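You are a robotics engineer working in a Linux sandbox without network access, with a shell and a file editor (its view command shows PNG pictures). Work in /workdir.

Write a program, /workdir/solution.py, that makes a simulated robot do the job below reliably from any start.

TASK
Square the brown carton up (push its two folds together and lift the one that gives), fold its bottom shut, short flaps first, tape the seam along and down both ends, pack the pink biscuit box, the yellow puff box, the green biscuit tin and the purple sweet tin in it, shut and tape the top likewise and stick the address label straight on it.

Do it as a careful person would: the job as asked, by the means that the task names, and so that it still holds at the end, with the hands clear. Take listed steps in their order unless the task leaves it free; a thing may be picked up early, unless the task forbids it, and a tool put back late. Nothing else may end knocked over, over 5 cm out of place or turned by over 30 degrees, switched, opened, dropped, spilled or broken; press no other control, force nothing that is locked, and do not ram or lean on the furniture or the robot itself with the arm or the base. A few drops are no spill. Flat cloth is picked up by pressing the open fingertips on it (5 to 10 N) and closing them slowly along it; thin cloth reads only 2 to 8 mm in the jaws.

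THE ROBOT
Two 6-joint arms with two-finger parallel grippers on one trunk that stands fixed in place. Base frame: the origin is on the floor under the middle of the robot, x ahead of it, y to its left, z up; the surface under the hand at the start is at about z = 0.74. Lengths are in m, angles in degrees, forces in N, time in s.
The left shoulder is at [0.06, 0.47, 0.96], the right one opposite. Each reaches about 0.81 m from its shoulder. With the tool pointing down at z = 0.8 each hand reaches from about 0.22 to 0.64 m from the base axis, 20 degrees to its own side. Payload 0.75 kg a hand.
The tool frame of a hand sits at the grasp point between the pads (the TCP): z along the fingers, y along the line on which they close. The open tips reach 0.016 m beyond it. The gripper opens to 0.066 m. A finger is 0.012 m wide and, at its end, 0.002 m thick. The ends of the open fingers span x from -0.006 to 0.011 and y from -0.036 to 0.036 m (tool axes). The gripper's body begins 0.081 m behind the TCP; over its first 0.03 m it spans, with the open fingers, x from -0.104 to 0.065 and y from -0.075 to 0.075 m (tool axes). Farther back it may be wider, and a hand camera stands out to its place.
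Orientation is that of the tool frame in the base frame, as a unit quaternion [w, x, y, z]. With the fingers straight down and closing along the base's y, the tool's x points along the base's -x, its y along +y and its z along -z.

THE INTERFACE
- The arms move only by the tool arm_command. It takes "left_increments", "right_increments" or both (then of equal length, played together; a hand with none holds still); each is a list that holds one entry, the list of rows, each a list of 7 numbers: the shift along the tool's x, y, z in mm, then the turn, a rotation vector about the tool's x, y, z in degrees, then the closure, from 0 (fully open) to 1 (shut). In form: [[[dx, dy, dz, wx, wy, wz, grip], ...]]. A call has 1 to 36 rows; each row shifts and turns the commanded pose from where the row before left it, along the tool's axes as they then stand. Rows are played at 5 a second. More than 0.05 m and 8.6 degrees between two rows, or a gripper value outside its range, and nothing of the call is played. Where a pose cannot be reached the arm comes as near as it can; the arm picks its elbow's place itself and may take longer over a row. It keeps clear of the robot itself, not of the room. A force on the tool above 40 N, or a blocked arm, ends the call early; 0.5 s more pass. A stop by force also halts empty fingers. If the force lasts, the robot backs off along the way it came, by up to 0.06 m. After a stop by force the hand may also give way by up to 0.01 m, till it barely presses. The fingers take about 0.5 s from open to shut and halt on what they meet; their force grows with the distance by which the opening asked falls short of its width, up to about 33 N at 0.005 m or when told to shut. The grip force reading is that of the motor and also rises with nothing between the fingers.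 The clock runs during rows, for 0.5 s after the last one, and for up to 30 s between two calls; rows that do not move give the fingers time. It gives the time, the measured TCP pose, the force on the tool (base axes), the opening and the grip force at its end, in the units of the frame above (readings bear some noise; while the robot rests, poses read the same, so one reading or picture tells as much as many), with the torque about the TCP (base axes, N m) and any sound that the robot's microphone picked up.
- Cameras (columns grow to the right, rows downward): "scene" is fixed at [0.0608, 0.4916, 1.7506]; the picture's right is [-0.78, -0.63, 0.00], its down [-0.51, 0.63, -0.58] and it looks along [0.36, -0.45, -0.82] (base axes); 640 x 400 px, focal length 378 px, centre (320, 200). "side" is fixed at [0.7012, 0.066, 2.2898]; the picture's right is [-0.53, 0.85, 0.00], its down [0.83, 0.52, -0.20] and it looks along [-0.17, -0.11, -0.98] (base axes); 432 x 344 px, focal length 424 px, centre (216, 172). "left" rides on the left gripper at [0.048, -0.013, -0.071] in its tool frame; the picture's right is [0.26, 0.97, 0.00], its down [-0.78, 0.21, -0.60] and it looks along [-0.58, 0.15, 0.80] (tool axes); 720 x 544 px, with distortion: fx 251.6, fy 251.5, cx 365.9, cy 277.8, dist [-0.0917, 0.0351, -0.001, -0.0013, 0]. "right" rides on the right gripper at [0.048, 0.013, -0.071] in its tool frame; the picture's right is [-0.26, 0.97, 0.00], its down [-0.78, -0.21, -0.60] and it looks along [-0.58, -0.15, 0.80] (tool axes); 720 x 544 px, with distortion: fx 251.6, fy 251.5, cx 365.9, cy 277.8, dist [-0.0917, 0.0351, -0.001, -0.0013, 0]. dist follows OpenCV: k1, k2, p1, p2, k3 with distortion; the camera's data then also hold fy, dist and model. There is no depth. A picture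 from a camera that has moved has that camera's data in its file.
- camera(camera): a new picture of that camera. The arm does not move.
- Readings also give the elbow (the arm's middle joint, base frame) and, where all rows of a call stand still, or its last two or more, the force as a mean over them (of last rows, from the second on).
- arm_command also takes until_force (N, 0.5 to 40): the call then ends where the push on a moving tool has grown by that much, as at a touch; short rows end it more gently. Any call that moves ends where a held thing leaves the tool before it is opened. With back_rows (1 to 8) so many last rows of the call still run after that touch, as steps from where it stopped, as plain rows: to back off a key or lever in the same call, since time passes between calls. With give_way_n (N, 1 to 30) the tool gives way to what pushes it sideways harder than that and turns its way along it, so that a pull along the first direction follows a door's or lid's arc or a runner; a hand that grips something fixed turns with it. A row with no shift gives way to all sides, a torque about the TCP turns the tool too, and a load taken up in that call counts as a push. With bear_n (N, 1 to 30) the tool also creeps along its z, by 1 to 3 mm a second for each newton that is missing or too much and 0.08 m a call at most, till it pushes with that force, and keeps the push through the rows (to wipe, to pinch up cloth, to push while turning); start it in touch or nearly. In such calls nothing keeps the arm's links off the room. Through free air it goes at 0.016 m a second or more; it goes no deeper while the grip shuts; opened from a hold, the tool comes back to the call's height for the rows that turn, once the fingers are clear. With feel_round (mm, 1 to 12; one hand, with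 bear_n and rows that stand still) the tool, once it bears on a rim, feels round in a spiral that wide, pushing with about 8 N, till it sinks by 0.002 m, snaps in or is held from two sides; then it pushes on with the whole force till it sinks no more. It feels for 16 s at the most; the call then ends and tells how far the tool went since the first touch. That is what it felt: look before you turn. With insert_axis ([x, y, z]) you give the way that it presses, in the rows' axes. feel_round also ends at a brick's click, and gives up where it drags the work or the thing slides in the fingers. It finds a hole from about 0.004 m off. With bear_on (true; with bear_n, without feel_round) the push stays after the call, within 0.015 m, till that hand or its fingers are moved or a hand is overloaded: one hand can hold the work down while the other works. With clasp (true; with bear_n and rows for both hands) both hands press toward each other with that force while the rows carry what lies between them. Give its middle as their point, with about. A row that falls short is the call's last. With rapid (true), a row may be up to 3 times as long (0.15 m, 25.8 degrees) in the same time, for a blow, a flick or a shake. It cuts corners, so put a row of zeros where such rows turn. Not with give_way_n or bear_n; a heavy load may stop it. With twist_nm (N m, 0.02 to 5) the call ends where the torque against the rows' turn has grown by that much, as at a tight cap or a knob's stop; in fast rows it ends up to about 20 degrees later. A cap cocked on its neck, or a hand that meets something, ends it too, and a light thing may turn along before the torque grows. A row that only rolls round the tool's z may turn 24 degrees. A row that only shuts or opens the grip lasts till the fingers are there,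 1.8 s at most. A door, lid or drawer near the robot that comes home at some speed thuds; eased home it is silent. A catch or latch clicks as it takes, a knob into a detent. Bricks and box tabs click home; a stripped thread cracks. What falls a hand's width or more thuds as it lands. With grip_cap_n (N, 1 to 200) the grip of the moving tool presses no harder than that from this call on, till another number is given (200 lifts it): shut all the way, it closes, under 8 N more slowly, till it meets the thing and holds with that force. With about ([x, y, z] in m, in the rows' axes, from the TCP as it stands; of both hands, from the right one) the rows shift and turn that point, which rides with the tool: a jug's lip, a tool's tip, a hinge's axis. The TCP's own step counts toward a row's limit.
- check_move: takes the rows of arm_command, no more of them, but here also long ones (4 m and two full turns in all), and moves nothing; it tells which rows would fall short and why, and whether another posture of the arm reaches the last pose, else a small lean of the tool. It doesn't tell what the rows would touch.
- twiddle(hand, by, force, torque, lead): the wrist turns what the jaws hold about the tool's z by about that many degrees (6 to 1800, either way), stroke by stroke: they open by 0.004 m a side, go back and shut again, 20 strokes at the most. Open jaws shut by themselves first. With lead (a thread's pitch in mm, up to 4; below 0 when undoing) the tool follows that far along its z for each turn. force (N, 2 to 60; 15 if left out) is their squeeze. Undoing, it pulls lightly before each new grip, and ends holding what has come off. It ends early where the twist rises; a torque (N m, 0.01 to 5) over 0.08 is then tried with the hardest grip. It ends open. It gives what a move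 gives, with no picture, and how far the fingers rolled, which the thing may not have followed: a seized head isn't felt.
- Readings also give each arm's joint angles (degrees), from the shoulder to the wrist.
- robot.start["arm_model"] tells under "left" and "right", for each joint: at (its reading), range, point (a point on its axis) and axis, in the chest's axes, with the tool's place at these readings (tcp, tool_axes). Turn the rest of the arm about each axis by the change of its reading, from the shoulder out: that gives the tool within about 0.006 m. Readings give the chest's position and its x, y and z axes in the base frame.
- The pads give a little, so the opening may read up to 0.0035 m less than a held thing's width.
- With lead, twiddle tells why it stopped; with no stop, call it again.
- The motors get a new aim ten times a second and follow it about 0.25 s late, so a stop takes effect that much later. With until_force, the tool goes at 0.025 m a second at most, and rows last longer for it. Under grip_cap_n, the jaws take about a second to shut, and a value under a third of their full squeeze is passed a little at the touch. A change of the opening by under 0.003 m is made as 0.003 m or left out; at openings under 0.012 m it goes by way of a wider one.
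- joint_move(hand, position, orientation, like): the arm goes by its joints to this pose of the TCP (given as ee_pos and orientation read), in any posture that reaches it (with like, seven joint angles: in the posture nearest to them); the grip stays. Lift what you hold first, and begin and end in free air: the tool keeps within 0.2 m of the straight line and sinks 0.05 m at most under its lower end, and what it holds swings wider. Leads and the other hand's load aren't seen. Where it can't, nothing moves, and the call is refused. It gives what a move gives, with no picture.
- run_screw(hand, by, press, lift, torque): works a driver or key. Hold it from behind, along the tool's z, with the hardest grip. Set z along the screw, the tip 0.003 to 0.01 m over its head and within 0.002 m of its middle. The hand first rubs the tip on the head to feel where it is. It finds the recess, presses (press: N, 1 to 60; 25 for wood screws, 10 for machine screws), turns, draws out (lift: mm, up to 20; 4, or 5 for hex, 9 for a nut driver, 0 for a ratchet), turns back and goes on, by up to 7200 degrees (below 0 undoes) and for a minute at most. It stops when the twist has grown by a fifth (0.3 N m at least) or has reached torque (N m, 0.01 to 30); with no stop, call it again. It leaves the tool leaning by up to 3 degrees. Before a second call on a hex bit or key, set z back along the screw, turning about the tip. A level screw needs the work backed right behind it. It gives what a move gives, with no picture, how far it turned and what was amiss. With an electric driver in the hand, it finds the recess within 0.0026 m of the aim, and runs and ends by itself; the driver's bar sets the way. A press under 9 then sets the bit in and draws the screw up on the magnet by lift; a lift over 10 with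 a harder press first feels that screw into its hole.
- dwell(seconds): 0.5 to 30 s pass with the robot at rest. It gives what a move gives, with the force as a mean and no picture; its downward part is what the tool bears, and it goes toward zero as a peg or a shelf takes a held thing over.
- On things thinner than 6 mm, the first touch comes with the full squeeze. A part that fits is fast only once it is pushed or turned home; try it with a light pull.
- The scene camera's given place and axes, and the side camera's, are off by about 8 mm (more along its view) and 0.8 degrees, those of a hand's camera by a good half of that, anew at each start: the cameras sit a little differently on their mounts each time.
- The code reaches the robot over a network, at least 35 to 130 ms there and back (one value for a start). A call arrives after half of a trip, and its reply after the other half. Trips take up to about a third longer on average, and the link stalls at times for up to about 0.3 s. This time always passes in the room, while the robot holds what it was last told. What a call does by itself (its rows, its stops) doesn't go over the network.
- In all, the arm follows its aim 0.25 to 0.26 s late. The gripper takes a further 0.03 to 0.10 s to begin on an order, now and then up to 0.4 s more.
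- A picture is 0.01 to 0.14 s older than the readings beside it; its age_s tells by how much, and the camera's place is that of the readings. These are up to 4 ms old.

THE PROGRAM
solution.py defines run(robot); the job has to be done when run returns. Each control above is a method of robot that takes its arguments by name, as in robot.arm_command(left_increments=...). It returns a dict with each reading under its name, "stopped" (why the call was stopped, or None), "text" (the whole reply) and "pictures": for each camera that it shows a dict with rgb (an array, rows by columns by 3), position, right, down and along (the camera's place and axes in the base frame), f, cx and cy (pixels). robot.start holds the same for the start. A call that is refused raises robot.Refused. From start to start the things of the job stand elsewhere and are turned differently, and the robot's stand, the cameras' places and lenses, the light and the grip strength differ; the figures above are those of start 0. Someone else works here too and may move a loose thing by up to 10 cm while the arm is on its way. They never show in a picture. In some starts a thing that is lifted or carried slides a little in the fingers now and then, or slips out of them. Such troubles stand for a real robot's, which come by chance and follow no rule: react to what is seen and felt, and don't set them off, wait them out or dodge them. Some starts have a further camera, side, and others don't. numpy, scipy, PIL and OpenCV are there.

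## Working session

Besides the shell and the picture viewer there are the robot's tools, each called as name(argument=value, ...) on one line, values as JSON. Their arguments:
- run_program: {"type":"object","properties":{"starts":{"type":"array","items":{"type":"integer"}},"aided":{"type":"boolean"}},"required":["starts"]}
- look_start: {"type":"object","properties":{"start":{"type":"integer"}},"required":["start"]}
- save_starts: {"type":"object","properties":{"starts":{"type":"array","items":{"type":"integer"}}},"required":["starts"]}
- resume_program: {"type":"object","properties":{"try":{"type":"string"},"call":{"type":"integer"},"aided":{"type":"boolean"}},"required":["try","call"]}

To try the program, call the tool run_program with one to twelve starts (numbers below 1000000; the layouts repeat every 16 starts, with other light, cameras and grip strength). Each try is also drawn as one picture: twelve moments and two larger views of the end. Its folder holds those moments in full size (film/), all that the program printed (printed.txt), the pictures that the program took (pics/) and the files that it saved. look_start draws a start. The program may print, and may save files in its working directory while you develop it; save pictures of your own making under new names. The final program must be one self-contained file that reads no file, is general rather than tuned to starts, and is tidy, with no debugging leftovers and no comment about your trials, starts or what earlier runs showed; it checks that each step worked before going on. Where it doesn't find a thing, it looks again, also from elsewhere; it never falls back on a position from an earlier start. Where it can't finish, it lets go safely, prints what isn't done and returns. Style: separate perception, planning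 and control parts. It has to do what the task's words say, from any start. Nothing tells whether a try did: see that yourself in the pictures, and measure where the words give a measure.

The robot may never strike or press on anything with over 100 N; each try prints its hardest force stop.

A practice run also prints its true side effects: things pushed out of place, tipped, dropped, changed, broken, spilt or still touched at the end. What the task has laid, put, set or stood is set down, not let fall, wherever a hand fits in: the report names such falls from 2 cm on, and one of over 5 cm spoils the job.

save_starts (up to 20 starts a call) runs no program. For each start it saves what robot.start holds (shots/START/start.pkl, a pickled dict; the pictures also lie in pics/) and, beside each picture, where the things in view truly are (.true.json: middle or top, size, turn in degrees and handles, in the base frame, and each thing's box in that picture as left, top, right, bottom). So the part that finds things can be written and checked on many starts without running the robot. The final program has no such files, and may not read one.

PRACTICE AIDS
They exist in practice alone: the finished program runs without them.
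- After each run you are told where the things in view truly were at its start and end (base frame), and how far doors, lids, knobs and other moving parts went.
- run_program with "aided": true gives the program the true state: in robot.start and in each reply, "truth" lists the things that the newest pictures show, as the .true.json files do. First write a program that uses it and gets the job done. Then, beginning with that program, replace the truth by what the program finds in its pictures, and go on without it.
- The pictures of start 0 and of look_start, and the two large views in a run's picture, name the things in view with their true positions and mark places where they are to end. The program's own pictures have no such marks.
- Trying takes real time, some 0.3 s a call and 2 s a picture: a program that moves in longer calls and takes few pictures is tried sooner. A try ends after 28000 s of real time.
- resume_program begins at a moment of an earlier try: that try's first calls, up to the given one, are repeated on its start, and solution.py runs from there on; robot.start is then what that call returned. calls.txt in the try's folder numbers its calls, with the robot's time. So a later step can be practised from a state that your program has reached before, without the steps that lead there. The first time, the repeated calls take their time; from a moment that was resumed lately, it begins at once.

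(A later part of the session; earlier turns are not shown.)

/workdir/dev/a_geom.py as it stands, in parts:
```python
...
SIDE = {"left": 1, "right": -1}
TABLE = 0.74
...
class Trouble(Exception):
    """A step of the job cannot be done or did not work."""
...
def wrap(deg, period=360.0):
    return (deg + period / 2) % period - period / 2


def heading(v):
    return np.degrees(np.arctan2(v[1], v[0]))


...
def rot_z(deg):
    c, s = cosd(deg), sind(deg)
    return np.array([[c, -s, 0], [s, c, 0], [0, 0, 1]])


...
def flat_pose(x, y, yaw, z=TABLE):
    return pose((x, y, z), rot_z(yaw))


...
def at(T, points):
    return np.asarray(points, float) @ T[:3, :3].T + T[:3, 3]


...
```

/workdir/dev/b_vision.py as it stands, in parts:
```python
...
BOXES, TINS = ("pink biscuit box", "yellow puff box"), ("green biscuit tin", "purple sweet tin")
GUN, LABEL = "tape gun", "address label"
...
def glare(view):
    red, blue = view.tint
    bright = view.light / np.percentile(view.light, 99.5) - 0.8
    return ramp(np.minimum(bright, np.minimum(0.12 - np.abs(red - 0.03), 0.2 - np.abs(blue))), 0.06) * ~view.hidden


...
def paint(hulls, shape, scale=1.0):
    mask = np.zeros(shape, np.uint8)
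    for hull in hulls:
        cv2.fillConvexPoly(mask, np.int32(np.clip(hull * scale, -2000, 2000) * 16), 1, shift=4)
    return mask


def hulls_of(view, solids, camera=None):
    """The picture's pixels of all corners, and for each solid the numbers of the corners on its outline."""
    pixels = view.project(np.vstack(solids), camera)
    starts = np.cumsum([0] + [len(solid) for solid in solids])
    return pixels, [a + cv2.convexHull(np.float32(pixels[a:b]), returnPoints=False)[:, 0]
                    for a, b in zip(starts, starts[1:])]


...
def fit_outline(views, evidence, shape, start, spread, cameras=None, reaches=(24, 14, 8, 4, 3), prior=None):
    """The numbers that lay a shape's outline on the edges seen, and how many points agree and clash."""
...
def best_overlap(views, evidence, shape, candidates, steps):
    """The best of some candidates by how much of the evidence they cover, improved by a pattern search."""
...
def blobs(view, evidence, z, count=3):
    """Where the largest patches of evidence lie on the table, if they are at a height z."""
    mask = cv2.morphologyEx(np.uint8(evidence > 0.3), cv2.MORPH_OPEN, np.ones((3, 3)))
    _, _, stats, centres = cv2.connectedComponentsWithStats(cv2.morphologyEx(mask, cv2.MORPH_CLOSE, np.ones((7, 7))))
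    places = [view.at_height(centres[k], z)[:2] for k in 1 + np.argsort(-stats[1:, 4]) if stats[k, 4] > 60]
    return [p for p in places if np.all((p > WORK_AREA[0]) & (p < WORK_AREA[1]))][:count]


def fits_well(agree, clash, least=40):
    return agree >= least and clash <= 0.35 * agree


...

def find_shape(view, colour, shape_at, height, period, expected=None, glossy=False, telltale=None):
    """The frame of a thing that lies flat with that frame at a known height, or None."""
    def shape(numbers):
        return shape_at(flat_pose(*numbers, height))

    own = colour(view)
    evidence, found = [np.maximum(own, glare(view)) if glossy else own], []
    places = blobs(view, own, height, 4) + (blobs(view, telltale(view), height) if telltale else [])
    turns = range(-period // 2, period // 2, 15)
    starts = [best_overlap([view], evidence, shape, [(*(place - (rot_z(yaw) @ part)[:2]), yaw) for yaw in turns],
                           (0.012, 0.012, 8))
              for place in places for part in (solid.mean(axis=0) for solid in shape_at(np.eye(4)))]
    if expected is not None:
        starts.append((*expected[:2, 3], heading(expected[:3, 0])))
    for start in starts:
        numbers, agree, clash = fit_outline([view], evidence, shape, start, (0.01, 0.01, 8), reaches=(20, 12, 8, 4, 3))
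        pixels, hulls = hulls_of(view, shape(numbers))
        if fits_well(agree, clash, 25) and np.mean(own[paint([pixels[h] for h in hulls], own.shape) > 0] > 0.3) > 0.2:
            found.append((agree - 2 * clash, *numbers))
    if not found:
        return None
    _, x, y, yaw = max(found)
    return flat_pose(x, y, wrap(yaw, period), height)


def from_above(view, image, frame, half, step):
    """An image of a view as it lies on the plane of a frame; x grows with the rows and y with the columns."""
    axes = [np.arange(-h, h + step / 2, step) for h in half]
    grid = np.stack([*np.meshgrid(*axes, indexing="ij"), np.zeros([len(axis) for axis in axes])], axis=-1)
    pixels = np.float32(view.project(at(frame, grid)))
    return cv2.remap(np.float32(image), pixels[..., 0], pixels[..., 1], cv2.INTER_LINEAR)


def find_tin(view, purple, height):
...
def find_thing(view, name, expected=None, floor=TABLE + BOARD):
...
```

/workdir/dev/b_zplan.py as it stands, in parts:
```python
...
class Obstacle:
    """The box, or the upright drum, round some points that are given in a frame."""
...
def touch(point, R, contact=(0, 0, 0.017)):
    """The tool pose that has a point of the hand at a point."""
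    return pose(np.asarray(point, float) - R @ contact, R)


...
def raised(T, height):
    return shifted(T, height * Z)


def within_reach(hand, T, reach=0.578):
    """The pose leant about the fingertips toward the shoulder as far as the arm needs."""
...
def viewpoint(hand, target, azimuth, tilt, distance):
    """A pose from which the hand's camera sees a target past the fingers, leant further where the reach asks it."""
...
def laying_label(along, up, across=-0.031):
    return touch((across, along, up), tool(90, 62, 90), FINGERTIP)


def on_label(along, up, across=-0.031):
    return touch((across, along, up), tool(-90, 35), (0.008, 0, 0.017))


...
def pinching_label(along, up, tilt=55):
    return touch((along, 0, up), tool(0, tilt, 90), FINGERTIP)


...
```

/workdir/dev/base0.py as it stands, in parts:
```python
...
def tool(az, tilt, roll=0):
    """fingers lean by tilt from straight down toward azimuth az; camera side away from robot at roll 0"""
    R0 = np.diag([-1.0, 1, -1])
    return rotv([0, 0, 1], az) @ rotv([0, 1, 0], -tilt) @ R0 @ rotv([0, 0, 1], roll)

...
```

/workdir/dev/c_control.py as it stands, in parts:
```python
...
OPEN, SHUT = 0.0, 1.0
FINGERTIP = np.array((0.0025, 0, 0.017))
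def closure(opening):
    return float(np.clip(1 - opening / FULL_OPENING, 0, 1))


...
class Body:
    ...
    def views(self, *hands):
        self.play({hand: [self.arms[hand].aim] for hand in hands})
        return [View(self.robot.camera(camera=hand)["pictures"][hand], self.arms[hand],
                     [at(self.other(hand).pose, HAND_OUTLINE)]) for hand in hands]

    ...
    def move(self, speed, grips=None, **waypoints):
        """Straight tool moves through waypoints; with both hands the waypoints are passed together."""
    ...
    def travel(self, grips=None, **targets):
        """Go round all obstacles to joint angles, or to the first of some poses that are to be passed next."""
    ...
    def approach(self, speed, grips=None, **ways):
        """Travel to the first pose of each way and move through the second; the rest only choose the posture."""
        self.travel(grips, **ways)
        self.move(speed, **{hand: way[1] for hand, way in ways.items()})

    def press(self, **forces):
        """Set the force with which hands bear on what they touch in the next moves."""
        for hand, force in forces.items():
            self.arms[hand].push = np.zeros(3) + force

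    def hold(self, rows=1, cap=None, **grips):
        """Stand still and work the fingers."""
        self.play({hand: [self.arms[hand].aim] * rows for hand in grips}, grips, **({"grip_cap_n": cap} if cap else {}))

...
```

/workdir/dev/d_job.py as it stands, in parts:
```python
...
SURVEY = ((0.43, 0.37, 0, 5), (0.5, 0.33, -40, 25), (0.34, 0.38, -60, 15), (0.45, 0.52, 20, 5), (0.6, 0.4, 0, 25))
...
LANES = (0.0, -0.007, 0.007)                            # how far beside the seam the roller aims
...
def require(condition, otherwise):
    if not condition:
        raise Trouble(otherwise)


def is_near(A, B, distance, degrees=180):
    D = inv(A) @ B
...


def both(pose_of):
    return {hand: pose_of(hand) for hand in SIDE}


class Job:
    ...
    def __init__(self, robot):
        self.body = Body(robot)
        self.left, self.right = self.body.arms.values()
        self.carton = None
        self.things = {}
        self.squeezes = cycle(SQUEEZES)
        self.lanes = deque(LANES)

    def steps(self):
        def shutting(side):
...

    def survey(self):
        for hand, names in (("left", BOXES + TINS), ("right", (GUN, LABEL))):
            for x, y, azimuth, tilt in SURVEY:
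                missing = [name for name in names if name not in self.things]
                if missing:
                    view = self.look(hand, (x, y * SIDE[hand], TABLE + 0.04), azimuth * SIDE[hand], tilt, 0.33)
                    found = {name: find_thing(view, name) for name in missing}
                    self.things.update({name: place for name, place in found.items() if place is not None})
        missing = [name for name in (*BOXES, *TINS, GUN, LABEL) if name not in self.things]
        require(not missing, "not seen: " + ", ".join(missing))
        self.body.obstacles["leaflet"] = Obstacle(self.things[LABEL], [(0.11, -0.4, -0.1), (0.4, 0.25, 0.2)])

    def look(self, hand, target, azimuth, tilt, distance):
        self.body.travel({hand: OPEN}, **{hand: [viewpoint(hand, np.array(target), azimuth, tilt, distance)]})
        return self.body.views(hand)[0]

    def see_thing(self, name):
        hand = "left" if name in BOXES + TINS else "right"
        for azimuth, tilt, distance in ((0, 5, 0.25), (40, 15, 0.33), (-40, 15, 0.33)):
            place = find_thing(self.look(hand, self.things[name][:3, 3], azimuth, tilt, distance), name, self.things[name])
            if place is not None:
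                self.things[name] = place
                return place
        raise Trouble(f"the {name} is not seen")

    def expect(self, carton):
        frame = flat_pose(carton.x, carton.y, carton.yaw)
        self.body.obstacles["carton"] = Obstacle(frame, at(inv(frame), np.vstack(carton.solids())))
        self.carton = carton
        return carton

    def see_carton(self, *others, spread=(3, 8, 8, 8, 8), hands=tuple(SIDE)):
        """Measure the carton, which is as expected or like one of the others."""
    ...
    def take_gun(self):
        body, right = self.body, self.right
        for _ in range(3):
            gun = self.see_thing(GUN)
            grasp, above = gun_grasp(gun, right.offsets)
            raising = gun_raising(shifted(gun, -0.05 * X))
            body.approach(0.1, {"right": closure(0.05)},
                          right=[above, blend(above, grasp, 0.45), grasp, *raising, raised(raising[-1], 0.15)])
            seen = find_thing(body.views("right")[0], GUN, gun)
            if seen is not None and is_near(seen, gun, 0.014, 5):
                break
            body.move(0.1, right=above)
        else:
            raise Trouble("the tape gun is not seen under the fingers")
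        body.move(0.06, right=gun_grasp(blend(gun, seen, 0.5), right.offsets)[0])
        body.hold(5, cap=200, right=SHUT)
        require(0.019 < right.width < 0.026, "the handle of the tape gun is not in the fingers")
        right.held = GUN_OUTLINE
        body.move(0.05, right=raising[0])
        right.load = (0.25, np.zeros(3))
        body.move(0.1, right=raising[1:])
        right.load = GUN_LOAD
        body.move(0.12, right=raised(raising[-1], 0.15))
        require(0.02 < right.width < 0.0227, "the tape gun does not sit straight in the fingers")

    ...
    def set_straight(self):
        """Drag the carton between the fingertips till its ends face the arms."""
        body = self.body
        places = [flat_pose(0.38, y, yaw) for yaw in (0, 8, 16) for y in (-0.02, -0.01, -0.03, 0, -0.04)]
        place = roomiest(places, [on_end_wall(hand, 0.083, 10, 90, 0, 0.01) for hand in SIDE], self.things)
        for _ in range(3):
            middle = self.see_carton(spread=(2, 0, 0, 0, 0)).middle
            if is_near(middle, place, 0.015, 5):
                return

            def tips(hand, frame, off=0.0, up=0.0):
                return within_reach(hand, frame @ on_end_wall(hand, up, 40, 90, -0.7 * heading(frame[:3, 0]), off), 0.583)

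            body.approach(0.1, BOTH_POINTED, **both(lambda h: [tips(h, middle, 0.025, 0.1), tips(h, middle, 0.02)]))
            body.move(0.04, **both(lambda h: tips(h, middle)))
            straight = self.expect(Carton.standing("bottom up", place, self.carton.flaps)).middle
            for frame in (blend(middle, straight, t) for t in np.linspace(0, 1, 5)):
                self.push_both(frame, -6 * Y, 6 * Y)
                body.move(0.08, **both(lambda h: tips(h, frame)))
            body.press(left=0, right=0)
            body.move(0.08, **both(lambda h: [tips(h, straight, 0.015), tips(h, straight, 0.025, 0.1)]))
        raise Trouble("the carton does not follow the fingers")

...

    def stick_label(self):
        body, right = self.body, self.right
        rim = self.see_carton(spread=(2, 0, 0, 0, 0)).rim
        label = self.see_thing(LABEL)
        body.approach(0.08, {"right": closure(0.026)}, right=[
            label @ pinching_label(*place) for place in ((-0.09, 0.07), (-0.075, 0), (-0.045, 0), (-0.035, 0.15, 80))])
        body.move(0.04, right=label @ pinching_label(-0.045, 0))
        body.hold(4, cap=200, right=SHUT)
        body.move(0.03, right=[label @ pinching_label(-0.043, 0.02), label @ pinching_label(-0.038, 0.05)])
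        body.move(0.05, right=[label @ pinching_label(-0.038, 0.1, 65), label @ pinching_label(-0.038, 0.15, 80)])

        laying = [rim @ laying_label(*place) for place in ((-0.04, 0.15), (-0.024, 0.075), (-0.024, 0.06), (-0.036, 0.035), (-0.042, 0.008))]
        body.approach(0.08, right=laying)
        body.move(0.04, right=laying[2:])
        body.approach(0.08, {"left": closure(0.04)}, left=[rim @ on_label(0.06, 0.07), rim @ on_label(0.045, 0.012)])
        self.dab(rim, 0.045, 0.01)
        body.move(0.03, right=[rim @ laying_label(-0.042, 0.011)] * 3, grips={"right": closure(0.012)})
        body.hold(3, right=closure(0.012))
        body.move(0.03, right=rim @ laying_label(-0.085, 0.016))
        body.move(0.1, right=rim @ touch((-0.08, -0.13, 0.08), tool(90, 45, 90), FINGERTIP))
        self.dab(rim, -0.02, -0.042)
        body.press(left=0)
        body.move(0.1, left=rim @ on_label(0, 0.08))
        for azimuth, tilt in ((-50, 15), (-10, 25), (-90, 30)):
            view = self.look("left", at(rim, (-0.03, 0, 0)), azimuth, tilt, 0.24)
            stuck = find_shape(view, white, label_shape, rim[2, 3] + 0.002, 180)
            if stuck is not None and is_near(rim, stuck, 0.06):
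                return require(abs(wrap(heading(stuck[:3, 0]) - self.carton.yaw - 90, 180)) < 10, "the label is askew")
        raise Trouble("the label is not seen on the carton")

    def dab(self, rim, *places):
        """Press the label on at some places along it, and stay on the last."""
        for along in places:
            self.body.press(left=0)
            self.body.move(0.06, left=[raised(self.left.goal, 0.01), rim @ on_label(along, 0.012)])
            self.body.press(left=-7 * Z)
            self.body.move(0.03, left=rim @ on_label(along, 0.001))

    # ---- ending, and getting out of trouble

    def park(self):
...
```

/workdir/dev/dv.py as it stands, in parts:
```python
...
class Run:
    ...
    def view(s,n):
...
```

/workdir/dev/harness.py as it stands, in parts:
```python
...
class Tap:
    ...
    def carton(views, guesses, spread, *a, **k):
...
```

```bash
cd /workdir/dev; python3 - <<'E'
s=open('b_vision.py').read()
old=s[s.index("def find_shape("):s.index("def from_above(")]
new='''def find_shape(view, colour, shape_at, height, period, expected=None, glossy=False, telltale=None):
    """The frame of a thing that lies flat with that frame at a known height, or None."""
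    def shape(numbers):
        return shape_at(flat_pose(*numbers, height))

    own = colour(view)
    evidence = np.maximum(own, glare(view)) if glossy else own
    marks = np.maximum(telltale(view), 0) if telltale else np.zeros_like(own)
    turns, parts = range(-period // 2, period // 2, 15), [solid.mean(axis=0) for solid in shape_at(np.eye(4))]
    starts = [best_overlap([view], [evidence + 4 * marks], shape,
                           [(*(place - (rot_z(yaw) @ part)[:2]), yaw) for yaw in turns], (0.012, 0.012, 8))
              for place in blobs(view, own, height, 4) + blobs(view, marks, height) for part in parts]
    if expected is not None:
        starts.append((*expected[:2, 3], heading(expected[:3, 0])))
    found = []
    for start in starts:
        numbers, agree, clash = fit_outline([view], [evidence], shape, start, (0.01, 0.01, 8), reaches=(20, 12, 8, 4, 3))
        if fits_well(agree, clash, 25) and all(share_of(view, own, [solid]) > 0.2 for solid in shape(numbers)):
            found.append((agree - 2 * clash, *numbers))
    if not found:
        return None
    _, x, y, yaw = max(found)
    return flat_pose(x, y, wrap(yaw, period), height)


def share_of(view, evidence, solids):
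    """How much of what is in sight of some solids shows the evidence."""
    pixels, hulls = hulls_of(view, solids)
    inside = (paint([pixels[h] for h in hulls], evidence.shape) > 0) & ~view.hidden
    return np.sum(evidence[inside] > 0.3) / (inside.sum() + 100)


'''
s=s.replace(old,new)
open('b_vision.py','w').write(s)
E
cat > q8.py <<'E'
exec(open('dv.py').read())
import os,time
for d in sorted(glob.glob('/workdir/runs/107_*/')):
    R=Run(os.path.basename(d[:-1])[:-1]+'['+d[-2]+']')
    out=[]; bad=[]
    for l in open(R.d+'log.txt'):
        if l.startswith('    thing'):
            n=int(l.split()[1]); v=R.view(n); name=[x for x in (GUN,LABEL,*BOXES,*TINS) if x in l][0]; t=v.d['truth'].get('blue tape gun' if name==GUN else name); t0=time.time(); T=find_thing(v,name)
            if name==GUN: out.append(f"{n}:"+('None' if T is None else f"{np.linalg.norm(T[:2,3]-t['centre'][:2])*1000:.0f},{heading(T[:3,0])-t['yaw']:.0f}"))
            elif (T is None)!=(' None ' in l): bad.append((n,name,T is None))
    print(R.d[-13:],*out[:7],bad)
E
python3 q8.py
```

```text
107_start103/ 110:5,0 241:5,0 245:2,-1 493:6,0 497:2,-0 []
107_start114/ 113:3,-0 244:3,0 248:6,-1 468:3,1 472:6,-1 []
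107_start115/ 113:11,2 238:11,2 242:7,1 462:11,2 466:8,1 []
107_start117/ 110:2,0 113:None 116:1,0 119:None 122:None 134:2,0 137:None []
107_start120/ 116:12,1 243:13,1 247:9,-0 467:13,1 471:9,-1 []
107_start121/ 110:2,0 237:3,1 241:3,0 345:3,0 349:3,-0 455:2,1 459:3,0 []
/107_start15/ 110:2,0 242:1,0 246:4,-1 466:1,0 470:4,-1 574:1,-0 578:4,-1 []
/107_start96/ 110:5,0 238:5,-0 242:7,-0 460:4,-0 464:7,-1 []
```

```bash
cd /workdir/dev; python3 - <<'E'
s=open('d_job.py').read()
old=s[s.index("    def stick_label(self):"):s.index("    def dab(self")]
new='''    def stick_label(self):
        rim = self.see_carton(spread=(2, 0, 0, 0, 0)).rim
        stuck = self.see_label_on(rim) if self.label_taken else None
        if stuck is None:
            self.take_label()
            self.lay_label(rim)
        else:
            self.body.approach(0.08, {"left": closure(0.04)}, left=[rim @ on_label(0.06, 0.07), rim @ on_label(0.045, 0.012)])
            self.dab(rim, 0.045, 0.01)
        self.dab(rim, -0.02, -0.042)
        self.body.press(left=0)
        self.body.move(0.1, left=rim @ on_label(0, 0.08))
        stuck = self.see_label_on(rim)
        require(stuck is not None, "the label is not seen on the carton")
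        require(abs(wrap(heading(stuck[:3, 0]) - self.carton.yaw - 90, 180)) < 10, "the label is askew")

    def take_label(self):
        body = self.body
        for _ in range(3):
            label = self.see_thing(LABEL)
            body.approach(0.08, {"right": closure(0.026)}, right=[
                label @ pinching_label(*place) for place in ((-0.09, 0.07), (-0.075, 0), (-0.045, 0), (-0.035, 0.15, 80))])
            break
        body.move(0.04, right=label @ pinching_label(-0.045, 0))
        body.hold(4, cap=200, right=SHUT)
        self.label_taken = True
        body.move(0.03, right=[label @ pinching_label(-0.043, 0.02), label @ pinching_label(-0.038, 0.05)])
        body.move(0.05, right=[label @ pinching_label(-0.038, 0.1, 65), label @ pinching_label(-0.038, 0.15, 80)])

    def lay_label(self, rim):
        """Let the label's far end down on the carton, hold it there with the left hand, and slip the right one off."""
        body = self.body
        laying = [within_reach("right", rim @ laying_label(*place), 0.592) for place in (
            (-0.04, 0.15), (-0.024, 0.075), (-0.024, 0.06), (-0.036, 0.035), (-0.042, 0.008))]
        body.approach(0.08, right=laying)
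        body.move(0.04, right=laying[2:])
        body.approach(0.08, {"left": closure(0.04)}, left=[rim @ on_label(0.06, 0.07), rim @ on_label(0.045, 0.012)])
        self.dab(rim, 0.045, 0.01)
        body.move(0.03, right=raised(laying[-1], 0.003), grips={"right": closure(0.012)})
        body.hold(3, right=closure(0.012))
        body.move(0.03, right=within_reach("right", rim @ laying_label(-0.085, 0.016), 0.588))
        body.move(0.1, right=within_reach("right", rim @ touch((-0.08, -0.13, 0.08), tool(90, 45, 90), FINGERTIP)))

    def see_label_on(self, rim):
        for azimuth, tilt in ((-50, 15), (-10, 25), (-90, 30)):
            view = self.look("left", at(rim, (-0.03, 0, 0)), azimuth, tilt, 0.24)
            stuck = find_shape(view, white, label_shape, rim[2, 3] + 0.002, 180)
            if stuck is not None and is_near(rim, stuck, 0.06):
                return stuck
        return None

'''
new=new.replace('''        for _ in range(3):
            label = self.see_thing(LABEL)
            body.approach(0.08, {"right": closure(0.026)}, right=[
                label @ pinching_label(*place) for place in ((-0.09, 0.07), (-0.075, 0), (-0.045, 0), (-0.035, 0.15, 80))])
            break
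''','''        label = self.see_thing(LABEL)
        body.approach(0.08, {"right": closure(0.026)}, right=[
            label @ pinching_label(*place) for place in ((-0.09, 0.07), (-0.075, 0), (-0.045, 0), (-0.035, 0.15, 80))])
''').replace('''        body = self.body
        label = self.see_thing(LABEL)
''','''        body, label = self.body, self.see_thing(LABEL)
''')
s=s.replace(old,new)
s=s.replace("        self.lanes = deque(LANES)\n","        self.lanes = deque(LANES)\n        self.label_taken = False\n")
old=s[s.index("    def survey(self):"):s.index("    def expect(self")]
new='''    def survey(self):
        for hand, names in (("left", BOXES + TINS), ("right", (GUN, LABEL))):
            for outlook in outlooks(hand):
                missing = [name for name in names if name not in self.things]
                if missing:
                    view = self.look(hand, *outlook)
                    found = {name: find_thing(view, name) for name in missing}
                    self.things.update({name: place for name, place in found.items() if place is not None})
        missing = [name for name in (*BOXES, *TINS, GUN, LABEL) if name not in self.things]
        require(not missing, "not seen: " + ", ".join(missing))
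        self.body.obstacles["leaflet"] = Obstacle(self.things[LABEL], [(0.11, -0.4, -0.1), (0.4, 0.25, 0.2)])

    def look(self, hand, target, azimuth, tilt, distance):
        self.body.travel({hand: OPEN}, **{hand: [viewpoint(hand, np.array(target), azimuth, tilt, distance)]})
        return self.body.views(hand)[0]

    def see_thing(self, name):
        """Measure a thing from close by, where it was last or else wherever it is found."""
        hand = "left" if name in BOXES + TINS else "right"
        for outlook in [None, *outlooks(hand)]:
            last = self.things[name] if outlook is None else find_thing(self.look(hand, *outlook), name)
            for angles in ((0, 5, 0.25), (40, 15, 0.33), (-40, 15, 0.33)) if last is not None else ():
                place = find_thing(self.look(hand, last[:3, 3], *angles), name, last)
                if place is not None:
                    self.things[name] = place
                    return place
        raise Trouble(f"the {name} is not seen")

'''
s=s.replace(old,new)
s=s.replace('''def both(pose_of):''','''def outlooks(hand):
    """Target, azimuth, tilt and distance of views that cover a hand's side of the table."""
    return [((x, y * SIDE[hand], TABLE + 0.04), azimuth * SIDE[hand], tilt, 0.33) for x, y, azimuth, tilt in SURVEY]


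def both(pose_of):''')
open('d_job.py','w').write(s)
E
python3 dry2.py 0 5 8 15 && ./mk 'TRIES=3; ROLLER_LOG=True'
```

```text
take_gun r feeder {0: 6} 1
put_gun_back r room {15: 3, 0: 4, 8: 4, 5: 5} 4
run_tape r platform {0: 3, 5: 3, 8: 3, 15: 3} 4
take_label r nose {0: 4} 1
take_label r label {0: 0, 5: 0, 8: 0, 15: 0} 4
turn_over l green  {5: 5} 1
turn_over l platform {5: -9} 1
turn_over r roll {5: 7} 1
pack l platform {8: 13} 1
take_gun r room {15: 5} 1
[('left', np.float64(0.5)), ('right', np.float64(0.41)), ('right', np.float64(0.44))]
```

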